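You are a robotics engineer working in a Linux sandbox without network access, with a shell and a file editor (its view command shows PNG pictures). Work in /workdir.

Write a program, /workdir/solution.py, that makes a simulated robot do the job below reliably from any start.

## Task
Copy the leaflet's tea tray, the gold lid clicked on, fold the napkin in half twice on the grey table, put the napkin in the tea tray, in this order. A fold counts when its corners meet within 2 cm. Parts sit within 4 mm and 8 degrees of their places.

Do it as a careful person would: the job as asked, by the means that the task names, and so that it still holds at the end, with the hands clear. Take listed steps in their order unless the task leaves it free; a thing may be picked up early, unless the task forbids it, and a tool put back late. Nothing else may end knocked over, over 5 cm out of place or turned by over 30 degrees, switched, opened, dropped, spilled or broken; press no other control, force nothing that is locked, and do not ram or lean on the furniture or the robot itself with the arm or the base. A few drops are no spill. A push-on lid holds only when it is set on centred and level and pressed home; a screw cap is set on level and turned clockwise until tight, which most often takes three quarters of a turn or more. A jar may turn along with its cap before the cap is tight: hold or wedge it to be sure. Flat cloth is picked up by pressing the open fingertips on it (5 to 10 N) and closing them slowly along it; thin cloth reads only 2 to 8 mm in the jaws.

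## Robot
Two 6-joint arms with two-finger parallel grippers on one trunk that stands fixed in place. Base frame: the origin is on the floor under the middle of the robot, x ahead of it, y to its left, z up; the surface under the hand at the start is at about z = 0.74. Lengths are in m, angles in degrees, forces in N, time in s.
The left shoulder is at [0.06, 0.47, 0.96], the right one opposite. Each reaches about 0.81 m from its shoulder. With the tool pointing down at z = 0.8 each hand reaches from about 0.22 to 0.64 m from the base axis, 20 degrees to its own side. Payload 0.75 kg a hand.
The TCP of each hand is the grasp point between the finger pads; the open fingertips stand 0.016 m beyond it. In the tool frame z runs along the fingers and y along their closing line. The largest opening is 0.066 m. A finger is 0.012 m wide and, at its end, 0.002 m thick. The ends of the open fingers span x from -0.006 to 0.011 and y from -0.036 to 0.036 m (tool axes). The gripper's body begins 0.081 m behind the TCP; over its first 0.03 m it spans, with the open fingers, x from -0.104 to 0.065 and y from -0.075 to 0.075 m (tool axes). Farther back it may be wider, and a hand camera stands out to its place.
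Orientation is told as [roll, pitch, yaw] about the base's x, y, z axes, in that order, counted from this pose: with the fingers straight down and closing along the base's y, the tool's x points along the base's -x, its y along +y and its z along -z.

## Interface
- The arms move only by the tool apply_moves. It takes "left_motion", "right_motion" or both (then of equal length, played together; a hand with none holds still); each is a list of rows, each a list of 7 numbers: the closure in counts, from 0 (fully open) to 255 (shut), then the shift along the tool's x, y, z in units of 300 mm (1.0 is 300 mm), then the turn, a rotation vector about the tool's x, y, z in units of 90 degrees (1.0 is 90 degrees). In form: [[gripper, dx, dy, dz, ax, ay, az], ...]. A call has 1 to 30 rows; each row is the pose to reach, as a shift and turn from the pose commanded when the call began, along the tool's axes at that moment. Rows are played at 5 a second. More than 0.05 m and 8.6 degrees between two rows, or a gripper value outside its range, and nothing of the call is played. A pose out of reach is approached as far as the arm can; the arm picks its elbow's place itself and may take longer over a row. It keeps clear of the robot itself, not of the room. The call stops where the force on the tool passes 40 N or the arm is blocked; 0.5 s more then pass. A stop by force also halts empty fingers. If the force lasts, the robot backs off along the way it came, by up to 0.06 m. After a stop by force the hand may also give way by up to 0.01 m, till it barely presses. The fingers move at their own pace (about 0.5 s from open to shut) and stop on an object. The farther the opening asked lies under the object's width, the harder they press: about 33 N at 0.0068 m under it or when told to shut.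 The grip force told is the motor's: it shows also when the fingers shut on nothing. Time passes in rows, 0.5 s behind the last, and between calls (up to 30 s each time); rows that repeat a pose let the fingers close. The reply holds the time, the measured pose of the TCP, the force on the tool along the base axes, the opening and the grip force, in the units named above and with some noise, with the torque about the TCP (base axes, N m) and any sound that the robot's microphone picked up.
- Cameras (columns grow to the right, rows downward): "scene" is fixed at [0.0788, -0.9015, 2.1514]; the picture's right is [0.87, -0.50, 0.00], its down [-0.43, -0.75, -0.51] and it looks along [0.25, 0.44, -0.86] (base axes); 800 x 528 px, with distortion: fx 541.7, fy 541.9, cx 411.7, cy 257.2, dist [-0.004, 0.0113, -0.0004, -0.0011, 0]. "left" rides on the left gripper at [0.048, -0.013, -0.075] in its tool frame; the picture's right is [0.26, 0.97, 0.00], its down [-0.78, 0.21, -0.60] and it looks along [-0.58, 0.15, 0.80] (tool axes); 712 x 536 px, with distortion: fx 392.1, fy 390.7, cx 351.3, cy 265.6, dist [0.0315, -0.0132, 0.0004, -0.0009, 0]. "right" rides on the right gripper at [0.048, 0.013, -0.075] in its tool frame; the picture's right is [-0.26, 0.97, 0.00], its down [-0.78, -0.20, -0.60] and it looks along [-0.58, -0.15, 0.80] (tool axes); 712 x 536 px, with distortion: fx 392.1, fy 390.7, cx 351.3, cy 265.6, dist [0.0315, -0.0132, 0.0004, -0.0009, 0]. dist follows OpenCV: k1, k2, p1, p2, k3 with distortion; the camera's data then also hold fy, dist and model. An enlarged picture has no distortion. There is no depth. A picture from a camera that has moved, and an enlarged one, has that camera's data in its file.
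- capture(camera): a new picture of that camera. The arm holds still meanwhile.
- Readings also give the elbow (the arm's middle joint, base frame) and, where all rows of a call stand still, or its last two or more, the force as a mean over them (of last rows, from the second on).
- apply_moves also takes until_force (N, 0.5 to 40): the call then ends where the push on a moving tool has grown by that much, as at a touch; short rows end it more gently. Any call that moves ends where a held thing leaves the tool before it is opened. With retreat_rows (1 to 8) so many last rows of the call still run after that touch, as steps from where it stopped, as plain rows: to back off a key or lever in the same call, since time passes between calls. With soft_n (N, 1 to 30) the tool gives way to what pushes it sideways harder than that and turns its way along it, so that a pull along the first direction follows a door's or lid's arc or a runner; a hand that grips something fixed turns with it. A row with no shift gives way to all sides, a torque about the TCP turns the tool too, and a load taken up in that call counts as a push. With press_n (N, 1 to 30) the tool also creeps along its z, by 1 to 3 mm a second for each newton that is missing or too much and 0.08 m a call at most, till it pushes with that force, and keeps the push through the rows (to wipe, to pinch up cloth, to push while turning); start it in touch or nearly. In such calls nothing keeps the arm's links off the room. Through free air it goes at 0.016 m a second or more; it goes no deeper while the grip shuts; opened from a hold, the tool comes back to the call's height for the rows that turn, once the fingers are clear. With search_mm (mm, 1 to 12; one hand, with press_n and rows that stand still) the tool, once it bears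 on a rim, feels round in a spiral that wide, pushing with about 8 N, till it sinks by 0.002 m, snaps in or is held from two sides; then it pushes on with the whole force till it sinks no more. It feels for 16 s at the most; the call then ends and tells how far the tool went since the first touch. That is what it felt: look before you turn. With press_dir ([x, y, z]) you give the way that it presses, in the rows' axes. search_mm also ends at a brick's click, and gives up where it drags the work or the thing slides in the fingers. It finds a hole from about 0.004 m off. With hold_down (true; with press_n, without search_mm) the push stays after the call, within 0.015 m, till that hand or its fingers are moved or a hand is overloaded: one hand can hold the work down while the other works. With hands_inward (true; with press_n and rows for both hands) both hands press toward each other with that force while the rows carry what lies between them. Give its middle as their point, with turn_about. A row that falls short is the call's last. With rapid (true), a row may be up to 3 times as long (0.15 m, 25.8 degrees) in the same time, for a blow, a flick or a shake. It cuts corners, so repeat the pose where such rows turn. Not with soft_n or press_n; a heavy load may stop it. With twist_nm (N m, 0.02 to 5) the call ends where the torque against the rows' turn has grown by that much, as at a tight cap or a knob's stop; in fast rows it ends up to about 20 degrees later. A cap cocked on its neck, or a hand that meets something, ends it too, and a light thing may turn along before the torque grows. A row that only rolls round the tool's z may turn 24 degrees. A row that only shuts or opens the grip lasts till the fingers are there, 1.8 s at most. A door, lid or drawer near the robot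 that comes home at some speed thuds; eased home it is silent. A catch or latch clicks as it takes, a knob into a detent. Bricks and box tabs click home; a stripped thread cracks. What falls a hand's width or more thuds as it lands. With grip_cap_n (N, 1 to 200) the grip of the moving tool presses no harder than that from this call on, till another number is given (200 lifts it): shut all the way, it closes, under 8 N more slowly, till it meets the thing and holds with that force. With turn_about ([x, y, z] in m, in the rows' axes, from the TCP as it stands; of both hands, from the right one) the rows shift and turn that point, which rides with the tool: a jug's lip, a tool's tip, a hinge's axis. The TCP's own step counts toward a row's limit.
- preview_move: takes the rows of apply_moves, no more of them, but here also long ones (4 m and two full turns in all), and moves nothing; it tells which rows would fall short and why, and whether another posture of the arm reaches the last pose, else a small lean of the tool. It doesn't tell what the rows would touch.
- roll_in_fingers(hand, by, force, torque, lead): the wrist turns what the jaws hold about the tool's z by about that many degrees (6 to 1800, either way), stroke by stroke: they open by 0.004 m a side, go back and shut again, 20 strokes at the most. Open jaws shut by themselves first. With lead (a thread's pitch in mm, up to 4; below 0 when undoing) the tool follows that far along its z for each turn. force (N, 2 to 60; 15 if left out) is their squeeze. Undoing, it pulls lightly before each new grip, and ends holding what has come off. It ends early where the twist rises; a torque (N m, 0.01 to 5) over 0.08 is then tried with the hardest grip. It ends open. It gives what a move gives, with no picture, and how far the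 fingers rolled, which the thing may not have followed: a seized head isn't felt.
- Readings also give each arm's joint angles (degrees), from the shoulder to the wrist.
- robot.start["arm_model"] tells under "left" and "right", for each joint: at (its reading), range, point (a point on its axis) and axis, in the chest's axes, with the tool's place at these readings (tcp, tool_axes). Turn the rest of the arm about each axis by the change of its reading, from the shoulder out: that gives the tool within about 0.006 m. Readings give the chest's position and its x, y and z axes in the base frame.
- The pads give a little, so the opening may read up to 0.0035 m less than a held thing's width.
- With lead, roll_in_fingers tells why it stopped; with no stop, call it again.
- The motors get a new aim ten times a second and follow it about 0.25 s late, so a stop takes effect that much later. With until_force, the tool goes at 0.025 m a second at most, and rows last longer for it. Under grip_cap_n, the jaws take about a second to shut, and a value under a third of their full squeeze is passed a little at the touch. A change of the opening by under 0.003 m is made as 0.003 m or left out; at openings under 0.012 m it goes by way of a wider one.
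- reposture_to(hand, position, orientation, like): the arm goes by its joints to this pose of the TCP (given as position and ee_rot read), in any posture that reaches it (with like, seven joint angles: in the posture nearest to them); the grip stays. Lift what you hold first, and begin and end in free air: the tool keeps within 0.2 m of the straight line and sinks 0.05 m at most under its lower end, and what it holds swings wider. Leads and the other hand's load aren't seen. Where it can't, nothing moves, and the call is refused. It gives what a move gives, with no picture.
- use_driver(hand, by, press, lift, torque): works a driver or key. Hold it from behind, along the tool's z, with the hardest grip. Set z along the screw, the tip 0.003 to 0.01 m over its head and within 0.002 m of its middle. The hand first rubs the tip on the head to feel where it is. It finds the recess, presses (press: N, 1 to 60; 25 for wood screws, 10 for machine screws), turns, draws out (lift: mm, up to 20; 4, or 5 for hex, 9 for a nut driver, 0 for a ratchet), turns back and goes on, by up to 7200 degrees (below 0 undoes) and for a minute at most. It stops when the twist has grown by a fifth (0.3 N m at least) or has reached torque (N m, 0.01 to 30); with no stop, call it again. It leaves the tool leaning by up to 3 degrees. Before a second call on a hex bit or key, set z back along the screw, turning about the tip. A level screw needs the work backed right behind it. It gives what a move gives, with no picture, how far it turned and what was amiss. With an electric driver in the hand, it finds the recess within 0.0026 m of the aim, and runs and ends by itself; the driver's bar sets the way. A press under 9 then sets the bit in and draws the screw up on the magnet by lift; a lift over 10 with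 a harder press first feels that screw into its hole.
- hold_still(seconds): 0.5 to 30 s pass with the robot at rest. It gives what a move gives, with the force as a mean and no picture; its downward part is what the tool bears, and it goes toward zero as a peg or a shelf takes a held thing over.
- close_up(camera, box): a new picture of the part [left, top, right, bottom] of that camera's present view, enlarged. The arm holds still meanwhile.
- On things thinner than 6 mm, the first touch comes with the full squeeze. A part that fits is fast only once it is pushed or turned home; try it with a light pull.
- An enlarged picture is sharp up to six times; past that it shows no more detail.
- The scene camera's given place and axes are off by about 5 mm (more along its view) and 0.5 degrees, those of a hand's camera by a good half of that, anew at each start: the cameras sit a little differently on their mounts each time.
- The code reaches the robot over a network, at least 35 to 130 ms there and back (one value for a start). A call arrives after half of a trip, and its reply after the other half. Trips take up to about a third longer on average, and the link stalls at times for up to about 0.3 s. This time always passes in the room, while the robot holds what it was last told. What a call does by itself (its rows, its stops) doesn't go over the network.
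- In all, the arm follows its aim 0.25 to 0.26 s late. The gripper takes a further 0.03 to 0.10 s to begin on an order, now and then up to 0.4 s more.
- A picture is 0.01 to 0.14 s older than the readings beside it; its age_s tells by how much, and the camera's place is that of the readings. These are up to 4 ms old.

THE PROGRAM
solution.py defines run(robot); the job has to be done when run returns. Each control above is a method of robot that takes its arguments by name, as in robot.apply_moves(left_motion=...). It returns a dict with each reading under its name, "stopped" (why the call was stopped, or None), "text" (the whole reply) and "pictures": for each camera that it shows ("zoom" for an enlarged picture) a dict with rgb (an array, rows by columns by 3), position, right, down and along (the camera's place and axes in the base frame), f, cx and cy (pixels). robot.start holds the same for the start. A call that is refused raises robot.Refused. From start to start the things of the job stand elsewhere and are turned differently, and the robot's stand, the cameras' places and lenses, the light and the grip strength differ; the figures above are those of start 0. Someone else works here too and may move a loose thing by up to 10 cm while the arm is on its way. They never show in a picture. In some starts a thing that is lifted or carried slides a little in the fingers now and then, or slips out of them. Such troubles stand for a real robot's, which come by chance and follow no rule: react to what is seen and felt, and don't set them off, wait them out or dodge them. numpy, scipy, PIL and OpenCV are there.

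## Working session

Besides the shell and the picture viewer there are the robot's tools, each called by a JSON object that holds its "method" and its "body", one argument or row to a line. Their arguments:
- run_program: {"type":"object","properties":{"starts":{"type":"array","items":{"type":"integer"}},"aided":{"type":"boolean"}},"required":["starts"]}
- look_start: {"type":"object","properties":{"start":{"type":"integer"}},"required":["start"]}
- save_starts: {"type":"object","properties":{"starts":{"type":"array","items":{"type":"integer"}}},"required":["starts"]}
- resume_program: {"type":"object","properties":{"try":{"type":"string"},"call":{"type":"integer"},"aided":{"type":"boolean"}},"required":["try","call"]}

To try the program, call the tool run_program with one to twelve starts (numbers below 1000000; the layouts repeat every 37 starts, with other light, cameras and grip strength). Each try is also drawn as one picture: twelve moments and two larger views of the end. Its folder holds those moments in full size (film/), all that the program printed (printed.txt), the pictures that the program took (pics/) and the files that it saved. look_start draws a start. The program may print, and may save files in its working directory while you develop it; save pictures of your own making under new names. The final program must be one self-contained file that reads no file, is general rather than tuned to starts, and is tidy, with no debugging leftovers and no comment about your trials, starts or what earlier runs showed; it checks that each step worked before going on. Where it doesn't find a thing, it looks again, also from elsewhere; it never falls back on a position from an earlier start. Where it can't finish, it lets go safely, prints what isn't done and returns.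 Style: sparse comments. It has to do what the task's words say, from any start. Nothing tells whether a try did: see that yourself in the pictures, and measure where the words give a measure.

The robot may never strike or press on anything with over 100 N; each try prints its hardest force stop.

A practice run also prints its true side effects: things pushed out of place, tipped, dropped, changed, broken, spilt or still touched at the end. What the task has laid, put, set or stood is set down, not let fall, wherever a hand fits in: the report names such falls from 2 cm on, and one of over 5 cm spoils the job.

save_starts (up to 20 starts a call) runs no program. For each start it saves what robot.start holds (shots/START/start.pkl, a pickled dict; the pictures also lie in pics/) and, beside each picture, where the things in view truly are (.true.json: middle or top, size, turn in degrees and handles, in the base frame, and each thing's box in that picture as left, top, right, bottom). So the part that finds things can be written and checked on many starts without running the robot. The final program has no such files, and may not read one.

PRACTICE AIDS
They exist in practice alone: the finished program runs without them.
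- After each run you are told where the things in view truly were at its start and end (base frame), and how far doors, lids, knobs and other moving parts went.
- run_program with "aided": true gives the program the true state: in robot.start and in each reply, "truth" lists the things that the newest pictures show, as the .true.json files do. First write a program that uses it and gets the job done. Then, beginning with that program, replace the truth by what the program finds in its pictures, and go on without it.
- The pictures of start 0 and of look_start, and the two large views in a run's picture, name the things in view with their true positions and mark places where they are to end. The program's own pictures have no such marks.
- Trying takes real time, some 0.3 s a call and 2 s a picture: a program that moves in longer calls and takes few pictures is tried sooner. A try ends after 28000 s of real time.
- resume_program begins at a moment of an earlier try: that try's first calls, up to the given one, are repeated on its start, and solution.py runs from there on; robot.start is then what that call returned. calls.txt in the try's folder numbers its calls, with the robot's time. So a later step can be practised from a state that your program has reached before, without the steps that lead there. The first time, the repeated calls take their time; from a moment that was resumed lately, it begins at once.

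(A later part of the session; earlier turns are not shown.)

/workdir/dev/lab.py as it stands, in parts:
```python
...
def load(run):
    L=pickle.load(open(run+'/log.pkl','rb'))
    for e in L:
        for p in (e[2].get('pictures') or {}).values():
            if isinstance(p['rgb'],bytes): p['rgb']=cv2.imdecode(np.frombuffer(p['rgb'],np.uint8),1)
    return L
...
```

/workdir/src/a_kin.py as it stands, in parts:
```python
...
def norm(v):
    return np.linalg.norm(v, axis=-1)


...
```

```bash
cd /workdir; cat src/c_arm.py; cat src/a_kin.py
```

```text
def hand_points(opening):
    """Points on the outside of the fingers, the camera and the gripper's body, in the tool frame."""
    points = []
    for s in (0, 0.006, 0.012, 0.02, 0.03, 0.04, 0.052, 0.065, 0.08):
        for x in np.linspace(-0.0012 - 0.36 * s, 0.0086 + 0.205 * s, 3):
            points += [(x, side * (opening / 2 + y), 0.015 - s) for side in (1, -1) for y in (0.1 * s, 0.0023 + 0.42 * s)]
    points += [(x, y, -0.07) for x in (0.035, 0.05, 0.065) for y in (-0.03, -0.01, 0.01, 0.03)]
    points += [(x, y, -0.081) for x in np.linspace(-0.104, 0.03, 7) for y in np.linspace(-0.075, 0.075, 7)]
    points += [(0.065, y, z) for y in np.linspace(-0.06, 0.06, 5) for z in (-0.081, -0.11, -0.14)]
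    return np.array(points)


def body_points(kind):
    a, z = (g.ravel() for g in np.meshgrid(np.linspace(0, 2 * np.pi, 12, endpoint=False), np.linspace(0, kind.height, 4)))
    return np.c_[kind.radius * np.cos(a), kind.radius * np.sin(a), z]


class Arm:
    """One arm, moved in calibrated coordinates, with its joints' sag and friction fed forward."""

    STILL = np.radians([0.025, 0.025, 0.035, 0.08, 0.08, 0.25])

    def __init__(self, robot, readings, side):
        self.robot, self.readings, self.side = robot, readings, side
        self.shoulder, self.outward = SHOULDER[side], 1 if side == "left" else -1
        s = self.outward
        sight = np.array([[0.256 * s, 0.967, 0], [-0.7755, 0.205 * s, -0.597], [-0.577, 0.153 * s, 0.802]]).T
        self.camera = np.array([0.048, -0.013 * s, -0.075]), turn(turn_vector(sight))
        self.bias = np.zeros(6)
        self.greys, self.grey = [], np.array([145.0, 150.0, 150.0])
        self.grip, self.held, self.snapped = 0.0, None, False
        self.aim, self.synced = None, False
        self.guess_aim()
        camera, share = View(robot.start["pictures"][side], self).fit_camera()
        if share > 0.6:
            self.camera = camera
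        self.first = View(robot.start["pictures"][side], self)
        self.room = cv2.distanceTransform(self.first.clear.astype(np.uint8), cv2.DIST_L2, 3)

    def read(self, name):
        return self.readings[f"{self.side}_{name}"]

    def joints(self):
        axes = Rotation.from_euler("xyz", self.read("ee_rot"), degrees=True).as_matrix() @ DOWN_AXES
        return inverse(self.side, np.array(self.read("position")), axes)

    def pose(self):
        return forward(self.side, self.joints() + self.bias)

    def bearing(self, place):
        return np.degrees(np.arctan2(place[1] - self.shoulder[1], place[0] - self.shoulder[0]))

    def span(self, place, axes):
        return norm(place - HAND * axes[:, 2] - self.shoulder)

    def reaches(self, place, axes, margin=0.0):
        if self.span(place, axes) > REACH - margin:
            return False
        q = inverse(self.side, place, axes)
        return bool(np.all(q > JOINT_LOW + 8 * margin) and np.all(q < JOINT_HIGH - 8 * margin))

    def drawn_in(self, place, axes):
        """The pose, pulled toward the shoulder if it is out of reach."""
        inward = at(unit((self.shoulder - place + HAND * axes[:, 2])[:2]), 0)
        for _ in range(300):
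            if self.span(place, axes) < REACH - 0.001 and inverse(self.side, place, axes)[1] < JOINT_HIGH[1]:
                break
            place = place + 0.001 * inward
        return place, axes

    def tilted(self, tips, axes, toward, margin=0.004):
        """The fingertips' pose, tilted toward a direction as little as the reach needs."""
        pivot = np.cross(UP, at(toward, 0))
        turned = (turn(pivot * np.radians(angle)) @ axes for angle in sorted(range(-60, 61), key=abs))
        return tips, next((t for t in turned if self.reaches(tips - t @ PINCH, t, margin)), axes)

    def margins(self, pose, points):
        """How far the points would show from the picture's border and the open fingers, at their own distance."""
        eye, axes = compose(pose, self.camera)
        local = (points - eye) @ axes
        spots = local[:, :2] / np.maximum(local[:, 2:], 0.01) * self.first.f + self.first.centre
        columns, rows = np.clip(spots, 0, np.array(self.room.shape[::-1]) - 1).astype(int).T
        return self.room[rows, columns] * norm(local) / self.first.f

    def note(self, reply):
        if "out of reach" in reply["text"]:
            reply["stopped"] = reply["stopped"] or "a pose was out of reach"
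        self.snapped |= "snap" in str(reply.get("heard"))
        self.readings.update(reply)
        return reply

    def look(self):
        view = View(self.robot.capture(camera=self.side)["pictures"][self.side], self)
        view.note_grey()
        return view

    def guess_aim(self):
        q = self.joints()
        self.aim, self.synced = q + joint_slack(q)[0], False

    def resync(self):
        """Makes the commanded pose known again; only in free air."""
        if self.synced:
            return
        self.guess_aim()
        place, axes = forward(self.side, self.aim)
        angles = Rotation.from_matrix(axes @ DOWN_AXES).as_euler("xyz", degrees=True)
        try:
            self.note(self.robot.reposture_to(hand=self.side, position=place.tolist(), orientation=angles.tolist(),
                                              like=self.read("joint angles")))
            self.synced = True
        except self.robot.Refused:
            pass

    def line(self, stops, step=0.036, start=None):
        """Poses along straight lines through the stops, one a row, slowing down at each stop."""
        place, axes = start or self.pose()
        poses = []
        for i, (goal, goal_axes) in enumerate(stops):
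            rotation = turn_vector(goal_axes @ axes.T)
            count = int(np.ceil(max(norm(goal - place) / step, np.degrees(norm(rotation)) / 6.5) + 1e-6))
            shares = np.arange(1, count + 1) / count
            if norm(goal - place) / count > (0.004 if i == len(stops) - 1 else 0.016):
                shares = np.r_[0.35 / count, shares[:-1], 1 - 0.4 / count, 1 - 0.1 / count, 1]
            poses += [self.drawn_in(place + s * (goal - place), turn(s * rotation) @ axes) for s in shares]
            place, axes = goal, goal_axes
        return poses

    def aims_for(self, poses, trim=False):
        q = self.joints()
        sag, band = joint_slack(q)
        lead = self.aim - q - sag
        excess = (lead - np.clip(lead, -band, band)) * trim
        aims, anchor, lead = [], q, np.zeros(6)
        for place, axes in poses:
            goal = inverse(self.side, place, axes) - self.bias
            moving = abs(goal - anchor) > self.STILL
            lead = np.where(moving, np.sign(goal - anchor), lead)
            anchor = np.where(moving, goal, anchor)
            sag, band = joint_slack(goal)
            aims.append(goal + sag + band * lead + excess * (excess * lead > 0))
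        return aims

    def row_for(self, aim):
        shift, axes = relative(forward(self.side, self.aim), forward(self.side, aim))
        return [self.grip, *(shift / 0.3).tolist(), *(turn_vector(axes) / (np.pi / 2)).tolist()]

    def move(self, *stops, step=0.036, **options):
        return play({self: self.aims_for(self.line(stops, step))}, **options)

    def settle(self, place, axes, within=0.0007, tries=4):
        for _ in range(tries):
            if norm(self.pose()[0] - place) < within and norm(turn_vector(axes @ self.pose()[1].T)) < 0.012:
                break
            play({self: self.aims_for(self.line([(place, axes)], 0.012), trim=True)})

    def creep_up(self, millimetres):
        place, axes = self.pose()
        play({self: self.aims_for([(place + step / 1000 * UP, axes) for step in range(1, millimetres + 1)])})

    def pressing_aim(self, force):
        """The aim at which the fingertips press straight down from where they are, driven by the shoulder alone."""
        q = self.joints()
        points, pivots = joint_axes(self.side, q + self.bias)
        sag, band = joint_slack(q)
        return q + sag - force * np.cross(pivots, self.tips() - points)[:, 2] / STIFFNESS + band * [0, 1, 0, 0, 0, 0]

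    def tips(self):
        place, axes = self.pose()
        return place + axes @ PINCH

    def relax(self):
        """Stops pressing on whatever the hand touches."""
        q = self.joints()
        return play({self: [q + joint_slack(q)[0]]})

    def open_to(self, opening):
        self.grip = float(np.clip(255 * (1 - opening / FULL_OPENING), 0, 255))

    def set_opening(self, opening, **options):
        self.open_to(opening)
        return play({self: [self.aim]}, **options)

    def feel(self, rows, **options):
        """Plays rows under force control, after which the commanded pose is no longer known."""
        reply = self.note(self.robot.apply_moves(**{f"{self.side}_motion": rows}, **options))
        self.guess_aim()
        return reply


def play(plans, **options):
    """Plays joint aims, a row each, for one arm or both."""
    arms = list(plans)
    steps = [np.array([arm.aim for arm in arms])]
    for i in range(max(len(aims) for aims in plans.values())):
        last, aims = steps[-1], np.array([plans[arm][min(i, len(plans[arm]) - 1)] for arm in arms])
        for count in range(1 + int(abs(aims - last).max() / 0.3), 99):
            between = np.linspace(last, aims, count + 1)
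            changes = [relative(forward(arm.side, a[k]), forward(arm.side, b[k])) for k, arm in enumerate(arms) for a, b in zip(between, between[1:])]
            if all(norm(shift) < 0.047 and norm(turn_vector(axes)) < 0.14 for shift, axes in changes):
                break
        steps += list(between[1:])
    for begin in range(1, len(steps), 30):
        reply = send({arm: [aims[i] for aims in steps[begin:begin + 30]] for i, arm in enumerate(arms)}, **options)
        if reply["stopped"]:
            break
    return reply


def send(plans, openings=None, **options):
    """One call with the joint aims as they are, and with an opening for each row if these are given."""
    rows = {f"{arm.side}_motion": [] for arm in plans}
    for arm, aims in plans.items():
        for i, aim in enumerate(aims):
            if openings is not None:
                arm.open_to(openings[i])
            rows[f"{arm.side}_motion"].append(arm.row_for(aim))
    reply = arm.note(arm.robot.apply_moves(**rows, **options))
    for arm, aims in plans.items():
        arm.aim = aims[-1]
        if reply["stopped"]:
            arm.guess_aim()
    return reply


def glide(stops, step):
    """Takes the fingertips of one hand, or of both in step, through stops: {arm: (fingertips, axes)}."""
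    now = {arm: (arm.tips(), arm.pose()[1]) for arm in stops[0]}
    poses = {arm: [] for arm in now}
    for stop in stops:
        turns = {arm: turn_vector(stop[arm][1] @ now[arm][1].T) for arm in now}
        count = 1 + int(max(max(norm(stop[arm][0] - now[arm][0]) / step, np.degrees(norm(turns[arm])) / 4) for arm in now))
        shares = np.arange(1, count + 1) / count
        if stop is stops[-1]:
            shares = np.r_[shares[:-1], 1 - 0.4 / count, 1 - 0.1 / count, 1]
        for arm, (tips, axes) in now.items():
            for share in shares:
                turned = turn(share * turns[arm]) @ axes
                poses[arm].append(arm.drawn_in(tips + share * (stop[arm][0] - tips) - turned @ PINCH, turned))
        now = stop
    return play({arm: arm.aims_for(poses[arm]) for arm in poses})


def press(forces):
    """Presses the fingertips straight down where they touch."""
    aims = {arm: arm.pressing_aim(force) for arm, force in forces.items()}
    return play({arm: [*np.linspace(arm.aim, aim, 4)[1:], aim] for arm, aim in aims.items()})
import cv2
import numpy as np
from scipy.optimize import least_squares
from scipy.spatial.transform import Rotation

UP = np.array([0.0, 0.0, 1.0])
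DOWN_AXES = np.diag([-1.0, 1.0, -1.0])
SHOULDER = {"left": np.array([0.06, 0.47, 0.96]), "right": np.array([0.06, -0.47, 0.96])}
UPPER_ARM, FOREARM, HAND = np.array([0.0595, 0.0, 0.3]), 0.3, 0.2
JOINT_LOW = np.radians([-170, -100, 14, -170, 8, -170])
JOINT_HIGH = np.radians([170, 68, 172, 170, 122, 170])
REACH, FULL_OPENING = 0.598, 0.066
BIAS_SPREAD = 0.03
STIFFNESS = np.array([216.0, 216, 216, 72, 72, 72])
PINCH = np.array([0.0035, 0.0, 0.015])


class Trouble(Exception):
    """A step did not work, and may be tried again."""


class Slipped(Trouble):
    """A part is neither in the fingers nor where it should be."""


class GiveUp(Exception):
    """The job cannot be finished."""


def norm(v):
    return np.linalg.norm(v, axis=-1)


def unit(v):
    return v / (norm(v)[..., None] + 1e-12)


def at(xy, z):
    return np.array([xy[0], xy[1], z])


def cross(a, b):
    return a[..., 0] * b[..., 1] - a[..., 1] * b[..., 0]


def compose(outer, inner):
    return outer[0] + outer[1] @ inner[0], outer[1] @ inner[1]


def relative(frame, pose):
    return frame[1].T @ (pose[0] - frame[0]), frame[1].T @ pose[1]


def swing(a, b):
    """The shortest turn that takes direction a to b."""
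    normal = np.cross(a, b)
    return turn(unit(normal if norm(normal) > 1e-9 else np.array([1.0, 0, 0])) * np.arctan2(norm(normal), a @ b))


def axes_about(axis):
    return swing(UP, axis)


def turn(vector):
    return cv2.Rodrigues(np.asarray(vector, float))[0]


def turn_vector(matrix):
    return Rotation.from_matrix(matrix).as_rotvec()


def about_y(a):
    return turn([0, a, 0])


def about_z(a):
    return turn([0, 0, a])


def hand_axes(heading, lean=0.0, spin=0.0):
    """Tool axes with the fingers leaning from straight down toward the heading (degrees)."""
    a, b, c = np.radians([heading, lean, spin])
    return about_z(a) @ about_y(-b) @ about_z(c) @ DOWN_AXES


def forward(side, q):
    upper = about_z(q[0]) @ about_y(q[1])
    fore = upper @ about_y(q[2])
    axes = fore @ about_z(q[3]) @ about_y(q[4]) @ about_z(q[5])
    return SHOULDER[side] + upper @ UPPER_ARM + FOREARM * fore[:, 2] + HAND * axes[:, 2], axes


def joint_axes(side, q):
    """A point on each joint's axis, and the axes."""
    frames = [about_z(q[0])]
    for about, angle in zip((about_y, about_y, about_z, about_y, about_z), q[1:]):
        frames.append(frames[-1] @ about(angle))
    elbow = SHOULDER[side] + frames[1] @ UPPER_ARM
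    wrist = elbow + FOREARM * frames[2][:, 2]
    return np.array([SHOULDER[side]] * 2 + [elbow] * 2 + [wrist] * 2), np.array([f[:, i] for f, i in zip(frames, (2, 1, 1, 2, 1, 2))])


def inverse(side, place, axes):
    wrist = place - HAND * axes[:, 2] - SHOULDER[side]
    span, upper, crook = norm(wrist), norm(UPPER_ARM), np.arctan2(UPPER_ARM[0], UPPER_ARM[2])
    rise = np.arccos(np.clip((upper ** 2 + span ** 2 - FOREARM ** 2) / (2 * upper * span), -1, 1))
    bend = np.arccos(np.clip((span ** 2 - upper ** 2 - FOREARM ** 2) / (2 * upper * FOREARM), -1, 1))
    q = [np.arctan2(wrist[1], wrist[0]), np.arctan2(norm(wrist[:2]), wrist[2]) - rise - crook, bend + crook]
    m = (about_z(q[0]) @ about_y(q[1] + q[2])).T @ axes
    return np.array(q + [np.arctan2(m[1, 2], m[0, 2]), np.arccos(np.clip(m[2, 2], -1, 1)), np.arctan2(m[2, 1], -m[2, 0])])


def joint_slack(q):
    """How far each joint's aim lies from the joint under gravity, and the half width of its friction band."""
    upper, fore, hand = np.sin([q[1] + 0.196, q[1] + q[2], q[1] + q[2] + q[4]])
    shoulder = 0.92 * upper + 0.6 * fore + 0.14 * hand
    sag = [0, -shoulder, -0.6 * fore - 0.1 * hand, 0, -0.4 * hand, 0]
    band = [0.26, 0.1 + 0.57 * abs(shoulder), 0.52, 0.2, 0.2, 0.35]
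    return np.radians(sag), np.radians(band)
```

```bash
cd /workdir; cat dev/g.sh; for r in 050 051 052; do echo RUN $r; dev/g.sh $r "FOLD 1|strip" 150 | cut -c1-170; done
```

```text
#!/bin/bash
# g.sh run regex
for d in /workdir/runs/$1_start*; do echo "== ${d##*start} $(grep -h VARIANT $d/log.txt | sed 's/.*VARIANT//')"; grep -E "$2" $d/log.txt | sed -E 's/ open [0-9.]+ top 0\./ ^/; s/^\[[0-9]+ [0-9]+\] +//; s/GAPS //; s/, /,/g; s/\.0\b//g' | cut -c1-${3:-110}; done
RUN 050
== 12  (2, 8.5, 16, 86, 0)
strip [180. 354.] 90 [384.  48.]
FOLD 1 [[2,-7,-1],[4,-8,-1],[-12,-343,0],[-10,-344,0]] S 351 top 0.755
== 123  (6, 7, 12, 86, 0)
strip [176. 350.] 90 [384.  48.]
FOLD 1 [[4,-8,-1],[6,-8,0],[-8,-344,-1],[-6,-344,0]] S 352 top 0.755
== 160  (2, 7, 12, 60, 1)
strip [178. 354.] 91 [387.  47.]
FOLD 1 [[4,-8,-1],[4,-8,0],[-2,-344,-1],[-2,-344,0]] S 352 top 0.755
strip [175. 343.] 91 [386.  51.]
FOLD 1 [[3,-8,0],[2,-3,0],[-3,-340,0],[-4,-335,0]] S 343 top 0.757
== 197  (10, 7, 12, 86, 0)
strip [177. 353.] 90 [389.  49.]
FOLD 1 [[3,-8,-1],[7,-9,0],[-15,-343,-1],[-11,-344,0]] S 352 top 0.755
== 234  (6, 8.5, 12, 60, 1)
strip [177. 351.] 91 [383.  48.]
FOLD 1 [[3,-8,-1],[4,-8,0],[-5,-344,-1],[-4,-344,0]] S 352 top 0.755
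strip [178. 340.] 93 [388.  52.]
FOLD 1 [[4,-5,0],[2,-3,0],[4,-336,0],[2,-334,0]] S 339 top 0.756
== 271  (10, 8.5, 16, 60, 0)
strip [177. 349.] 89 [386.  50.]
FOLD 1 [[6,-7,0],[4,-8,-1],[-14,-343,1],[-16,-344,0]] S 351 top 0.755
== 308  (6, 7, 16, 86, 0)
strip [176. 349.] 88 [385.  52.]
FOLD 1 [[7,-7,0],[6,-8,0],[-16,-343,0],[-17,-344,0]] S 351 top 0.755
== 345  (2, 8.5, 12, 86, 0)
strip [177. 353.] 91 [387.  49.]
FOLD 1 [[7,-7,0],[7,-7,0],[-5,-344,0],[-5,-344,0]] S 351 top 0.755
== 382  (10, 7, 16, 60, 0)
strip [179. 354.] 89 [386.  51.]
FOLD 1 [[5,-8,0],[6,-8,0],[-16,-344,0],[-15,-344,0]] S 352 top 0.754
== 419  (6, 8.5, 12, 86, 0)
strip [179. 348.] 89 [383.  51.]
FOLD 1 [[2,-7,-1],[6,-8,0],[-15,-343,-1],[-11,-344,0]] S 351 top 0.755
== 49  (6, 8.5, 16, 60, 0)
strip [180. 355.] 89 [385.  52.]
FOLD 1 [[5,-8,0],[5,-8,0],[-18,-343,0],[-18,-343,0]] S 351 top 0.754
== 86  (10, 8.5, 16, 86, 0)
strip [178. 356.] 92 [386.  46.]
FOLD 1 [[4,-9,-1],[8,-8,0],[-2,-344,-1],[2,-343,0]] S 352 top 0.755
RUN 051
== 10 
strip [177. 349.] 91 [385.  47.]
FOLD 1 [[5,-8,-1],[5,-8,0],[2,-344,-1],[2,-344,0]] S 352 top 0.755
== 11 
strip [176. 351.] 89 [382.  53.]
FOLD 1 [[8,-7,0],[5,-6,0],[-15,-344,0],[-18,-343,0]] S 350 top 0.755
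== 13 
== 14 
strip [175. 349.] 89 [382.  53.]
FOLD 1 [[9,-7,0],[7,-7,0],[-9,-343,0],[-11,-343,0]] S 350 top 0.754
== 17 
strip [178. 352.] 91 [384.  47.]
FOLD 1 [[3,-11,-1],[9,-10,0],[0,-344,-1],[6,-343,0]] S 354 top 0.757
== 19 
strip [187. 346.] 89 [380.  50.]
FOLD 1 [[6,10,-1],[-33,9,0],[20,-342,-1],[-19,-343,0]] S 352 top 0.757
== 22 
== 24 
strip [178. 352.] 90 [380.  47.]
FOLD 1 [[4,-7,0],[4,-7,0],[-3,-344,0],[-3,-344,0]] S 351 top 0.755
== 29 
strip [181. 355.] 91 [385.  47.]
FOLD 1 [[4,-7,-1],[5,-7,0],[0,-344,-1],[1,-344,0]] S 351 top 0.756
== 30 
strip [178. 352.] 90 [380.  47.]
FOLD 1 [[3,-7,-1],[3,-8,-1],[-3,-343,0],[-3,-344,0]] S 351 top 0.754
== 5 
== 8 
strip [178. 351.] 90 [383.  47.]
FOLD 1 [[4,-8,-1],[2,-8,0],[-3,-344,-1],[-5,-344,0]] S 352 top 0.755
RUN 052
== 12  (7, 5, 10, 0, 12)
strip [179. 349.] 90 [390.  49.]
FOLD 1 [[4,-8,-1],[9,-8,0],[-10,-344,-1],[-5,-344,0]] S 352 top 0.755
== 123  (11, 5, 25, 40, 18)
strip [178. 350.] 90 [394.  48.]
FOLD 1 [[5,-8,0],[5,-8,0],[-8,-344,0],[-8,-344,0]] S 352 top 0.754
== 160  (11, 7.5, 10, 0, 24)
strip [180. 352.] 92 [398.  47.]
FOLD 1 [[5,-8,0],[8,-8,0],[-3,-344,0],[0,-344,0]] S 352 top 0.755
== 197  (11, 10, 25, 0, 12)
strip [179. 351.] 92 [397.  50.]
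FOLD 1 [[3,-9,-1],[7,-8,0],[-6,-344,-1],[-2,-343,0]] S 352 top 0.754
== 234  (11, 7.5, 25, 40, 12)
strip [178. 348.] 89 [395.  52.]
FOLD 1 [[6,-6,0],[5,-7,0],[-14,-343,0],[-15,-344,0]] S 350 top 0.754
== 271  (11, 12, 10, 40, 18)
strip [180. 348.] 90 [395.  50.]
FOLD 1 [[2,-8,-1],[4,-8,0],[-8,-343,-1],[-6,-343,0]] S 351 top 0.756
== 308  (16, 5, 10, 0, 18)
strip [177. 349.] 91 [401.  48.]
FOLD 1 [[4,-8,0],[7,-8,0],[-9,-344,0],[-6,-344,0]] S 352 top 0.755
== 345  (16, 7.5, 10, 40, 12)
strip [179. 349.] 89 [405.  49.]
FOLD 1 [[5,-8,0],[8,-9,0],[-10,-343,0],[-7,-344,0]] S 352 top 0.756
== 382  (16, 10, 25, 40, 24)
strip [180. 351.] 89 [402.  54.]
FOLD 1 [[7,-7,0],[4,-7,0],[-15,-343,0],[-18,-343,0]] S 350 top 0.755
== 419  (16, 7.5, 25, 0, 24)
strip [180. 348.] 91 [407.  52.]
FOLD 1 [[7,-7,0],[4,-7,0],[-6,-344,0],[-9,-344,0]] S 351 top 0.755
== 49  (7, 7.5, 25, 0, 18)
strip [181. 350.] 91 [392.  51.]
FOLD 1 [[4,-8,-1],[4,-8,-1],[-5,-343,0],[-5,-343,0]] S 351 top 0.756
== 86  (7, 10, 10, 40, 24)
strip [181. 351.] 90 [393.  47.]
FOLD 1 [[3,-9,-1],[5,-8,-1],[-9,-344,0],[-7,-343,0]] S 352 top 0.756
```

```bash
cd /workdir; dev/g.sh 052 "VARIANT|notch|2 hang0|2 laid|2 down|FOLD 2|PINCH 3|3 lifted|IN TRAY" 130 | cut -c1-150; diff <(sed -n '/def pinch_square/,$p' dev/old/src_0045/e_cloth.py) <(sed -n '/def pinch_square/,$p' src/e_cloth.py)
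```

```text
== 12  (7, 5, 10, 0, 12)
VARIANT (7,5,10,0,12)
notch [ 3.  3. -6. -6. -6. -6. -6.] [0.0055,0.002] [[0.9,-0.1],[1.7,3]]
2 hang0 [[11,0,1],[-3,2,-6],[-5,-25,5],[-19,-23,-2]] S 29 top 0.947
2 laid [[9,-6,-1],[-13,11,0],[9,-14,-2],[-13,3,-1]] S 17 top 0.774
2 down [[8,-7,-1],[-12,11,0],[8,-16,-2],[-12,2,-1]] S 18 top 0.764
FOLD 2 [[9,-7,-1],[-14,10,0],[11,-16,-2],[-12,1,-1]] S 19 top 0.765
PINCH 3 0.0014
3 lifted [[17,8,-1],[-15,10,0],[20,-2,-2],[-12,0,-1]] S 20 top 0.786
IN TRAY [[19,18,-11],[-14,8,0],[22,9,-12],[-11,-1,-1]] S 28 top 0.78
IN TRAY [[23,17,1],[-14,9,0],[26,7,0],[-11,-1,-1]] S 28 top 0.78
== 123  (11, 5, 25, 40, 18)
VARIANT (11,5,25,40,18)
notch [ 4.  5.  4. -6. -6. -6. -6.] [0.0077,0.0057] [[1.2,-2.4],[2.6,1.7]]
2 hang0 [[-5,-2,6],[17,7,-21],[-14,-44,21],[8,-35,-6]] S 50 top 0.946
2 laid [[-6,-13,0],[21,28,0],[-15,-42,0],[12,-1,0]] S 44 top 0.781
2 down [[-6,-13,0],[18,22,0],[-14,-33,0],[10,2,0]] S 35 top 0.769
FOLD 2 [[-4,-12,0],[17,23,0],[-11,-33,0],[10,2,0]] S 34 top 0.773
PINCH 3 0.002
3 lifted [[-2,-2,-1],[16,24,0],[-8,-23,-1],[10,3,0]] S 28 top 0.783
IN TRAY [[4,6,-3],[15,23,0],[-1,-14,-3],[10,3,0]] S 27 top 0.781
IN TRAY [[4,5,-3],[16,23,0],[-1,-15,-3],[11,3,0]] S 28 top 0.781
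== 160  (11, 7.5, 10, 0, 24)
VARIANT (11,7.5,10,0,24)
notch [ 7.  6.  1. -6. -6. -6.  2.] [0.0068,0.0022] [[1.5,-1.6],[2.2,2.5]]
2 hang0 [[17,-1,-4],[-4,3,-6],[22,-39,0],[1,-35,-2]] S 44 top 0.944
2 laid [[18,2,1],[2,21,0],[19,-19,0],[3,0,-1]] S 26 top 0.775
2 down [[19,1,1],[4,23,0],[17,-22,0],[2,0,-1]] S 27 top 0.769
FOLD 2 [[18,1,1],[4,23,0],[17,-23,0],[3,-1,-1]] S 28 top 0.773
PINCH 3 0.0061
3 lifted [[23,15,1],[3,23,0],[23,-8,0],[3,0,-1]] S 30 top 0.783
IN TRAY [[30,26,1],[3,22,0],[29,4,0],[2,0,-1]] S 41 top 0.771
IN TRAY [[31,14,-7],[4,9,-1],[30,4,-7],[3,-1,-1]] S 37 top 0.772
== 197  (11, 10, 25, 0, 12)
VARIANT (11,10,25,0,12)
notch [ 9. 10. -6. -4.  2.  5.  7.] [0.0081,0.0043] [[0.4,-1.1],[3,2.2]]
2 hang0 [[12,-2,-4],[6,2,-11],[1,-19,6],[-5,-15,-1]] S 22 top 0.947
2 laid [[16,3,0],[7,21,0],[11,-18,0],[2,0,0]] S 22 top 0.771
2 down [[16,3,0],[8,22,0],[11,-19,-1],[3,0,-1]] S 23 top 0.766
FOLD 2 [[16,2,0],[8,22,0],[11,-19,0],[3,1,0]] S 23 top 0.77
PINCH 3 0.0065
3 lifted [[23,16,1],[8,21,0],[18,-5,0],[3,0,-1]] S 30 top 0.781
IN TRAY [[25,23,1],[6,21,0],[21,2,0],[2,0,-1]] S 35 top 0.766
IN TRAY [[27,12,-11],[7,9,0],[22,2,-11],[2,-1,0]] S 32 top 0.765
== 234  (11, 7.5, 25, 40, 12)
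VARIANT (11,7.5,25,40,12)
notch [ 4.  7.  4. -2. -6. -6. -1.] [0.0067,0.0053] [[-0,-0.4],[2.3,1.3]]
2 hang0 [[11,0,-4],[1,1,-6],[14,-34,1],[4,-33,-1]] S 36 top 0.947
2 laid [[14,4,0],[3,18,0],[18,-15,-1],[7,-1,-1]] S 23 top 0.782
2 down [[13,4,-1],[2,16,0],[19,-12,-1],[8,0,0]] S 22 top 0.777
FOLD 2 [[15,4,-1],[2,17,0],[21,-13,-1],[8,0,0]] S 24 top 0.766
PINCH 3 0.0017
3 lifted [[19,15,0],[1,16,0],[26,1,0],[8,2,0]] S 31 top 0.781
IN TRAY [[22,22,0],[1,16,0],[29,8,0],[8,2,0]] S 38 top 0.771
IN TRAY [[24,15,-6],[2,8,-1],[30,7,-6],[8,0,-1]] S 36 top 0.771
== 271  (11, 12, 10, 40, 18)
VARIANT (11,12,10,40,18)
notch [10. 11.  6. -6. -2.  2.  5.] [0.0078,0.0048] [[0.6,-2.4],[2,3]]
2 hang0 [[13,-2,-4],[6,7,-6],[11,-28,1],[4,-19,-1]] S 30 top 0.943
2 laid [[18,4,1],[6,11,0],[14,-9,0],[2,-2,-1]] S 20 top 0.781
2 down [[18,3,1],[7,11,0],[12,-12,0],[1,-4,-1]] S 19 top 0.769
FOLD 2 [[18,3,1],[6,11,0],[13,-12,0],[1,-4,-1]] S 19 top 0.767
PINCH 3 0.0045
3 lifted [[18,6,1],[6,11,0],[14,-8,0],[2,-3,-1]] S 20 top 0.766
== 308  (16, 5, 10, 0, 18)
VARIANT (16,5,10,0,18)
notch [ 4.  3. -6. -6. -6. -6.  1.] [0.005,0.005] [[1.5,-2.9],[2.6,1.8]]
2 hang0 [[22,-1,-10],[14,7,-17],[9,-30,7],[1,-22,0]] S 36 top 0.947
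2 laid [[21,8,0],[13,19,0],[12,-11,0],[4,0,0]] S 26 top 0.777
2 down [[22,7,0],[13,19,0],[12,-12,0],[3,0,0]] S 25 top 0.772
FOLD 2 [[22,7,0],[12,20,0],[13,-12,0],[3,1,0]] S 26 top 0.767
PINCH 3 0.0018
3 lifted [[22,12,0],[12,19,0],[13,-7,0],[3,0,0]] S 27 top 0.784
IN TRAY [[24,18,1],[11,19,0],[16,-1,0],[3,0,-1]] S 32 top 0.772
IN TRAY [[26,9,-13],[13,9,-1],[16,0,-13],[3,0,-1]] S 33 top 0.772
== 345  (16, 7.5, 10, 40, 12)
VARIANT (16,7.5,10,40,12)
notch [ 6.  8. -1. -6. -6. -1.  2.] [0.007,0.0067] [[2.1,-3.5],[2.8,4]]
2 hang0 [[10,-1,-6],[5,6,-8],[17,-36,0],[12,-29,-2]] S 39 top 0.947
2 laid [[9,5,0],[3,12,0],[22,-6,0],[16,1,0]] S 25 top 0.785
2 down [[11,5,-1],[4,11,0],[18,-6,-1],[11,0,0]] S 22 top 0.78
FOLD 2 [[10,4,0],[4,11,0],[18,-7,0],[12,0,0]] S 22 top 0.771
PINCH 3 0
FOLD 2 [[11,6,-1],[4,12,0],[19,-5,-1],[12,1,0]] S 24 top 0.771
PINCH 3 0
FOLD 2 [[10,7,-1],[3,11,0],[19,-3,-1],[12,1,0]] S 23 top 0.771
PINCH 3 0
FOLD 2 [[11,7,-1],[4,11,0],[19,-2,-1],[12,2,0]] S 24 top 0.772
PINCH 3 0
FOLD 2 [[11,8,-1],[3,11,0],[19,-1,-1],[11,2,0]] S 24 top 0.772
== 382  (16, 10, 25, 40, 24)
VARIANT (16,10,25,40,24)
notch [ 8. 12.  4. -6. -6. -6.  1.] [0.0076,0.0045] [[0.6,0.1],[2.8,1.6]]
2 hang0 [[16,-9,-3],[-3,-2,-8],[-1,-20,2],[-20,-13,-3]] S 24 top 0.952
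2 laid [[22,3,0],[-2,20,0],[6,-17,0],[-18,0,0]] S 25 top 0.783
2 down [[21,2,0],[-1,14,0],[7,-11,-1],[-15,1,-1]] S 21 top 0.768
FOLD 2 [[22,2,0],[-2,14,0],[9,-11,-1],[-15,1,-1]] S 22 top 0.764
PINCH 3 0.002
3 lifted [[30,26,1],[-4,13,0],[18,14,0],[-16,1,-1]] S 39 top 0.799
IN TRAY [[31,36,1],[-5,14,0],[19,22,0],[-17,0,-1]] S 47 top 0.79
IN TRAY [[32,32,1],[-5,9,0],[20,22,0],[-17,-1,-1]] S 45 top 0.79
== 419  (16, 7.5, 25, 0, 24)
VARIANT (16,7.5,25,0,24)
notch [ 7.  8.  3. -6. -1.  3.  5.] [0.0048,0.0022] [[2.3,-4],[3.5,3.6]]
2 hang0 [[1,-2,1],[-4,9,-1],[15,-29,2],[10,-18,0]] S 32 top 0.941
2 laid [[3,-1,0],[-17,3,0],[36,-15,0],[16,-11,0]] S 39 top 0.776
2 down [[4,-2,0],[-17,3,0],[36,-16,0],[15,-11,0]] S 39 top 0.774
FOLD 2 [[4,-2,0],[-17,4,0],[37,-16,0],[16,-10,0]] S 40 top 0.78
PINCH 3 0.0077
3 lifted [[4,2,0],[-16,2,0],[37,-9,0],[17,-9,0]] S 38 top 0.792
IN TRAY [[8,15,0],[-7,-1,0],[30,12,0],[15,-4,0]] S 32 top 0.775
IN TRAY [[10,10,-2],[-7,0,1],[31,10,-3],[14,0,0]] S 32 top 0.773
== 49  (7, 7.5, 25, 0, 18)
VARIANT (7,7.5,25,0,18)
notch [ 6.  8. -6. -6. -6. -6.  2.] [0.0031,0.0026] [[-0.7,-0.6],[3.4,3.1]]
2 hang0 [[15,-1,-3],[9,26,-6],[0,-26,1],[-6,1,-2]] S 29 top 0.947
2 laid [[17,1,2],[10,10,0],[1,-8,0],[-6,1,-2]] S 18 top 0.772
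2 down [[16,2,0],[9,11,0],[1,-9,-1],[-6,0,-1]] S 18 top 0.772
FOLD 2 [[17,3,1],[10,11,0],[2,-8,0],[-5,0,-1]] S 18 top 0.77
PINCH 3 0.0037
3 lifted [[21,9,1],[9,11,1],[7,-3,0],[-5,-1,0]] S 22 top 0.787
IN TRAY [[26,15,1],[9,11,1],[12,3,0],[-5,-1,0]] S 30 top 0.771
IN TRAY [[26,3,-14],[9,0,-1],[11,3,-15],[-6,0,-2]] S 29 top 0.772
== 86  (7, 10, 10, 40, 24)
VARIANT (7,10,10,40,24)
notch [ 7.  8.  4. -6. -5.  0.  3.] [0.0065,0.0044] [[0.4,-1.1],[2.6,3.1]]
2 hang0 [[9,-1,-4],[0,6,-7],[20,-36,1],[11,-29,-2]] S 41 top 0.944
2 laid [[12,6,-1],[-2,12,0],[23,-8,-2],[9,-2,-1]] S 24 top 0.781
2 down [[12,5,0],[-1,8,0],[23,-5,-1],[10,-2,-1]] S 23 top 0.777
FOLD 2 [[12,4,0],[2,8,0],[20,-6,0],[10,-2,0]] S 22 top 0.77
PINCH 3 0.0082
3 lifted [[11,6,-1],[1,7,0],[19,-3,-1],[9,-2,0]] S 20 top 0.781
IN TRAY [[10,9,-2],[2,8,0],[18,0,-2],[10,-1,0]] S 21 top 0.779
IN TRAY [[11,9,-2],[2,8,0],[18,0,-2],[9,-1,0]] S 21 top 0.779
7,9c7,9
<         point = np.array([x, np.clip(self.crease, edge[1], edge[1] + 0.024) + V['stand'] - opening / 2])
<         poses, forces = {arm: (point, rolled(self.side_axes(arm, point, 0, 20), 2))}, {arm: V['F']}
<         self.approach(poses, opening, 0.05)
---
>         point = edge + (V['stand'] - opening / 2) * Y
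>         axes, forces = rolled(self.side_axes(arm, point, 0, 20), 2), {arm: V['F']}
>         self.approach({arm: (point, axes)}, opening, 0.05)
12c12
<             self.edge_shift(arm, edge, -Y, 0.016)
---
>             poses = {arm: (point - self.edge_shift(arm, edge, -Y, 0.018) * Y, axes)}
32a33
>         arm.look(); GAPS('3 lifted')  #D
65,69c66
<         press({arm: 4})
<         for _ in range(2):
<             (place, axes), shift = forward(arm.side, arm.aim), at((self.bench.on_tray(at(goal, 0)) - arm.tips())[:2], 0)
<             count = 2 + int(norm(shift) / 0.008)
<             play({arm: [inverse(arm.side, place + share * shift, axes) for share in np.arange(1, count + 1) / count]})
---
>         self.slide({arm: (self.bench.on_tray(at(goal, 0)) - arm.tips())[:2]}, 4)
```

```bash
cd /workdir; python - <<'E'
import json,glob,numpy as np
for f in sorted(glob.glob('shots/*/pics/*scene*.true.json'))[:4]:
    d=json.load(open(f)); d=d if isinstance(d,list) else d.get('things',d)
    for t in d:
        if t['name']=='napkin':
            k=np.array(t['own_corners'])*1000; print({a:b for a,b in t.items() if a!='own_corners'}); print(np.round([np.linalg.norm(k[i]-k[j]) for i,j in((0,1),(1,2),(2,3),(3,0),(0,2),(1,3))],1))
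E
ls dev | tr '\n' ' ' | cut -c1-2500; ls runs/052_start12; cat dev/pt.py
```

```text
{'name': 'napkin', 'centre': [0.491, -0.12, 0.74], 'corners': [[0.347, -0.313, 0.741], [0.685, -0.26, 0.745], [0.625, 0.078, 0.741], [0.287, 0.025, 0.741]], 'top_z': 0.745, 'lies_open': 1.0, 'box': [340, 185, 475, 310]}
[343.3 342.2 343.3 342.1 489.5 479.8]
{'name': 'napkin', 'centre': [0.441, 0.017, 0.74], 'corners': [[0.265, -0.146, 0.741], [0.606, -0.156, 0.741], [0.609, 0.188, 0.741], [0.267, 0.197, 0.741]], 'top_z': 0.742, 'lies_open': 1.0, 'box': [328, 175, 556, 391]}
[343.  341.1 344.  342.1 489.4 479.5]
{'name': 'napkin', 'centre': [0.474, -0.011, 0.74], 'corners': [[0.319, -0.194, 0.741], [0.659, -0.163, 0.741], [0.62, 0.179, 0.741], [0.28, 0.147, 0.741]], 'top_z': 0.742, 'lies_open': 1.0, 'box': [354, 232, 522, 346]}
[343.2 341.4 344.2 341.5 489.6 479.3]
{'name': 'napkin', 'centre': [0.394, -0.086, 0.74], 'corners': [[0.222, -0.254, 0.741], [0.564, -0.254, 0.741], [0.557, 0.089, 0.741], [0.215, 0.089, 0.741]], 'top_z': 0.742, 'lies_open': 1.0, 'box': [353, 172, 556, 371]}
[343.1 342.  343.1 342.  489.3 479.5]
base0.py cl.py cloth0.py data.py e1.py e10.py e11.py e12.py e13.py e14.py e15.py e2.pkl e2.py e20.py e21.py e22.py e23.py e24.py e25.py e26.py e27.py e28.py e3.py e30.py e31.py e32.py e33.py e34.py e35.py e36.py e37.py e38.py e39.py e4.pkl e4.py e40.py e41.pkl e41.py e42.py e43.py e44.py e45.py e46.py e5.py e6.pkl e6.py e7.py e8.py e9.pkl e9.py fg.py fg2.py fg3.py fit0.pkl fit0.py fr.py fr2.py fr3.py g.sh kin.py lab.py leaf.py m.jpg m1.jpg m1.py m2.jpg m2.py m3.jpg m3.py m4.py m5.py mk.sh mock.py mont.py n001.jpg n002.jpg n003.jpg n004.jpg n005.jpg n006.jpg n007.jpg n008.jpg n009.jpg n010.jpg n011.jpg n012.jpg n013.jpg n014.jpg n015.jpg n016.jpg n017.jpg n018.jpg n019.jpg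 n020.jpg n021.jpg n022.jpg n023.jpg n024.jpg n025.jpg n026.jpg n027.jpg n028.jpg n029.jpg n030.jpg n031.jpg n032.jpg n033.jpg n034.jpg n035.jpg n036.jpg n037.jpg n038.jpg n039.jpg n040.jpg n041.jpg n042.jpg n043.jpg n044.jpg n045.jpg n046.jpg n047.jpg n048.jpg n049.jpg n050.jpg n051.jpg n052.jpg n053.jpg n054.jpg n055.jpg n056.jpg n057.jpg n058.jpg n059.jpg n060.jpg n061.jpg n062.jpg n063.jpg n064.jpg n065.jpg n066.jpg n067.jpg n068.jpg n069.jpg n070.jpg n071.jpg n072.jpg n073.jpg n074.jpg n075.jpg n076.jpg n077.jpg n078.jpg n079.jpg n080.jpg n081.jpg n082.jpg n083.jpg n084.jpg n085.jpg n086.jpg n087.jpg n088.jpg n089.jpg n090.jpg n091.jpg n092.jpg n093.jpg n094.jpg n095.jpg n096.jpg n097.jpg n098.jpg n099.jpg n100.jpg n101.jpg n102.jpg n103.jpg n104.jpg n105.jpg n106.jpg n107.jpg n108.jpg n109.jpg n110.jpg old ov0.jpg ov1.jpg ov2.jpg ov3.jpg ov4.jpg ov5.jpg ov6.jpg overview.py overview.txt pk.py prof.py pt.py q.py rec.py stats.py t_a2.py t_all.py t_b2.py t_c.py t_c2.py t_cl.py t_ctl.py t_d2.py t_data.py t_e.py t_e2.py t_f2.py t_fold.py t_g.py t_g2.py t_h2.py t_i2.py t_j2.py t_k2.py t_l2.py t_m.py t_m1.py t_m2.py t_mid.py t_n.py t_n2.py t_p.py t_pinch.py t_q.py t_r.py t_s.py t_t.py t_tray.py t_u.py t_v.py t_w.py t_x.py t_y.py t_z.py tx.py util.py util2.py v0.py zs.py 
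calls.txt
film
film.png
log.pkl
log.txt
pics
printed.txt
solution.py
import sys,pickle,re,subprocess
# pt.py out cols width crop RUN starts "from-tag" count [cams]: the pictures from the log line with that tag on
out,cols,w,crop,run,starts,tag,count=sys.argv[1:9]; cams=sys.argv[9] if len(sys.argv)>9 else 'lrz'; spec=[]
for s in starts.split(','):
    n=[int(l[1:].split()[0]) for l in open(f'/workdir/runs/{run}_start{s}/log.txt') if re.search(tag,l)]
    if not n: continue
    L=pickle.load(open(f'/workdir/runs/{run}_start{s}/log.pkl','rb'))
    ns=[d['n'] for name,kw,d,l in L if name in('capture','close_up') and d.get('n',0)>=n[0] and any(c[0] in cams for c in d['pictures'])][:int(count)]
    spec.append(f'{run}_{s}:'+','.join(map(str,ns)))
subprocess.run(['python','/workdir/dev/pk.py',out,cols,w,crop]+spec)
```

```bash
cd /workdir; cat dev/pk.py | head -30; grep -nE "1 laid|2 pinched|3 pinched|3 lifted|2 down|FOLD|crease edge|inset" runs/052_start86/log.txt | cut -c1-60; python - <<'E'
import pickle
L=pickle.load(open('/workdir/runs/052_start86/log.pkl','rb'))
print([(d['n'],list(d['pictures'])) for name,kw,d,l in L if name in('capture','close_up')])
E
```

```text
import sys,pickle,cv2,numpy as np
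# pk.py out cols width crop(x0,y0,x1,y1 or -) run:lo-hi[:cam] ...
out,cols,w,crop=sys.argv[1],int(sys.argv[2]),int(sys.argv[3]),sys.argv[4]; ims=[]
for spec in sys.argv[5:]:
    p=spec.split(':'); L=pickle.load(open('/workdir/runs/%s/log.pkl'%p[0].replace('_','_start'),'rb'))
    ns=[n for r in p[1].split(',') for n in range(int(r.split('-')[0]),int(r.split('-')[-1])+1)]
    for name,kw,d,l in L:
        if d.get('n') in ns and name in('capture','close_up'):
            for c,pic in d['pictures'].items():
                if len(p)>2 and c[0] not in p[2]: continue
                im=cv2.imdecode(np.frombuffer(pic['rgb'],np.uint8),1)[:,:,::-1]
                if crop!='-' and c!='zoom': x0,y0,x1,y1=map(int,crop.split(',')); im=im[y0:y1,x0:x1]
                h=int(w*.75); s=min(w/im.shape[1],h/im.shape[0]); im=cv2.resize(im,None,fx=s,fy=s,interpolation=cv2.INTER_AREA if s<1 else cv2.INTER_CUBIC)
                t=np.zeros((h,w,3),np.uint8); t[:min(h,im.shape[0]),:min(w,im.shape[1])]=im[:h,:w]; cv2.putText(t,'%s %d %s'%(p[0],d['n'],c[0]),(4,14),0,.45,(255,0,0),1); ims.append(t)
while len(ims)%cols: ims.append(np.zeros_like(ims[0]))
cv2.imwrite(out,np.vstack([np.hstack(ims[i:i+cols]) for i in range(0,len(ims),cols)]),[1,90]); print(len(ims))
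10:[48 97] 1 laid GAPS [[3,-9,-1],[5,-8,-1],[-8,-344,0],[-6,
15:[61 122] FOLD 1 GAPS [[3,-9,-1],[5,-8,-1],[-9,-344,0],[-7
18:[72 138]   inset [ 8.4 10. ]
20:[74 147] 2 pinched GAPS [[5,-4,0],[2,-2,0],[-1,-304,0],[-
24:[82 162] 2 down GAPS [[12,5,0],[-1,8,0],[23,-5,-1],[10,-2
26:[89 179] FOLD 2 GAPS [[12,4,0],[2,8,0],[20,-6,0],[10,-2,0
27:[90 182]   crease edge 25
30:[98 197] 3 pinched GAPS [[12,5,-1],[1,8,0],[20,-5,-1],[9,
31:[101 200] 3 lifted GAPS [[11,6,-1],[1,7,0],[19,-3,-1],[9,
[(4, ['right']), (6, ['right']), (8, ['right']), (11, ['left']), (13, ['left']), (15, ['left']), (17, ['left']), (19, ['left']), (22, ['right']), (25, ['left']), (28, ['right']), (31, ['left']), (32, ['right']), (48, ['left']), (58, ['right']), (61, ['left']), (64, ['right']), (72, ['right']), (74, ['right']), (77, ['right']), (80, ['right']), (82, ['right']), (88, ['left']), (91, ['right']), (98, ['right']), (101, ['right']), (104, ['right']), (108, ['right']), (110, ['right']), (118, ['right']), (120, ['right']), (122, ['right'])]
```

```bash
cd /workdir; python dev/pk.py dev/n111.jpg 3 600 - 052_86:48,61,74,77,80,82,88,91,98,101,104,108
```

```text
12
```

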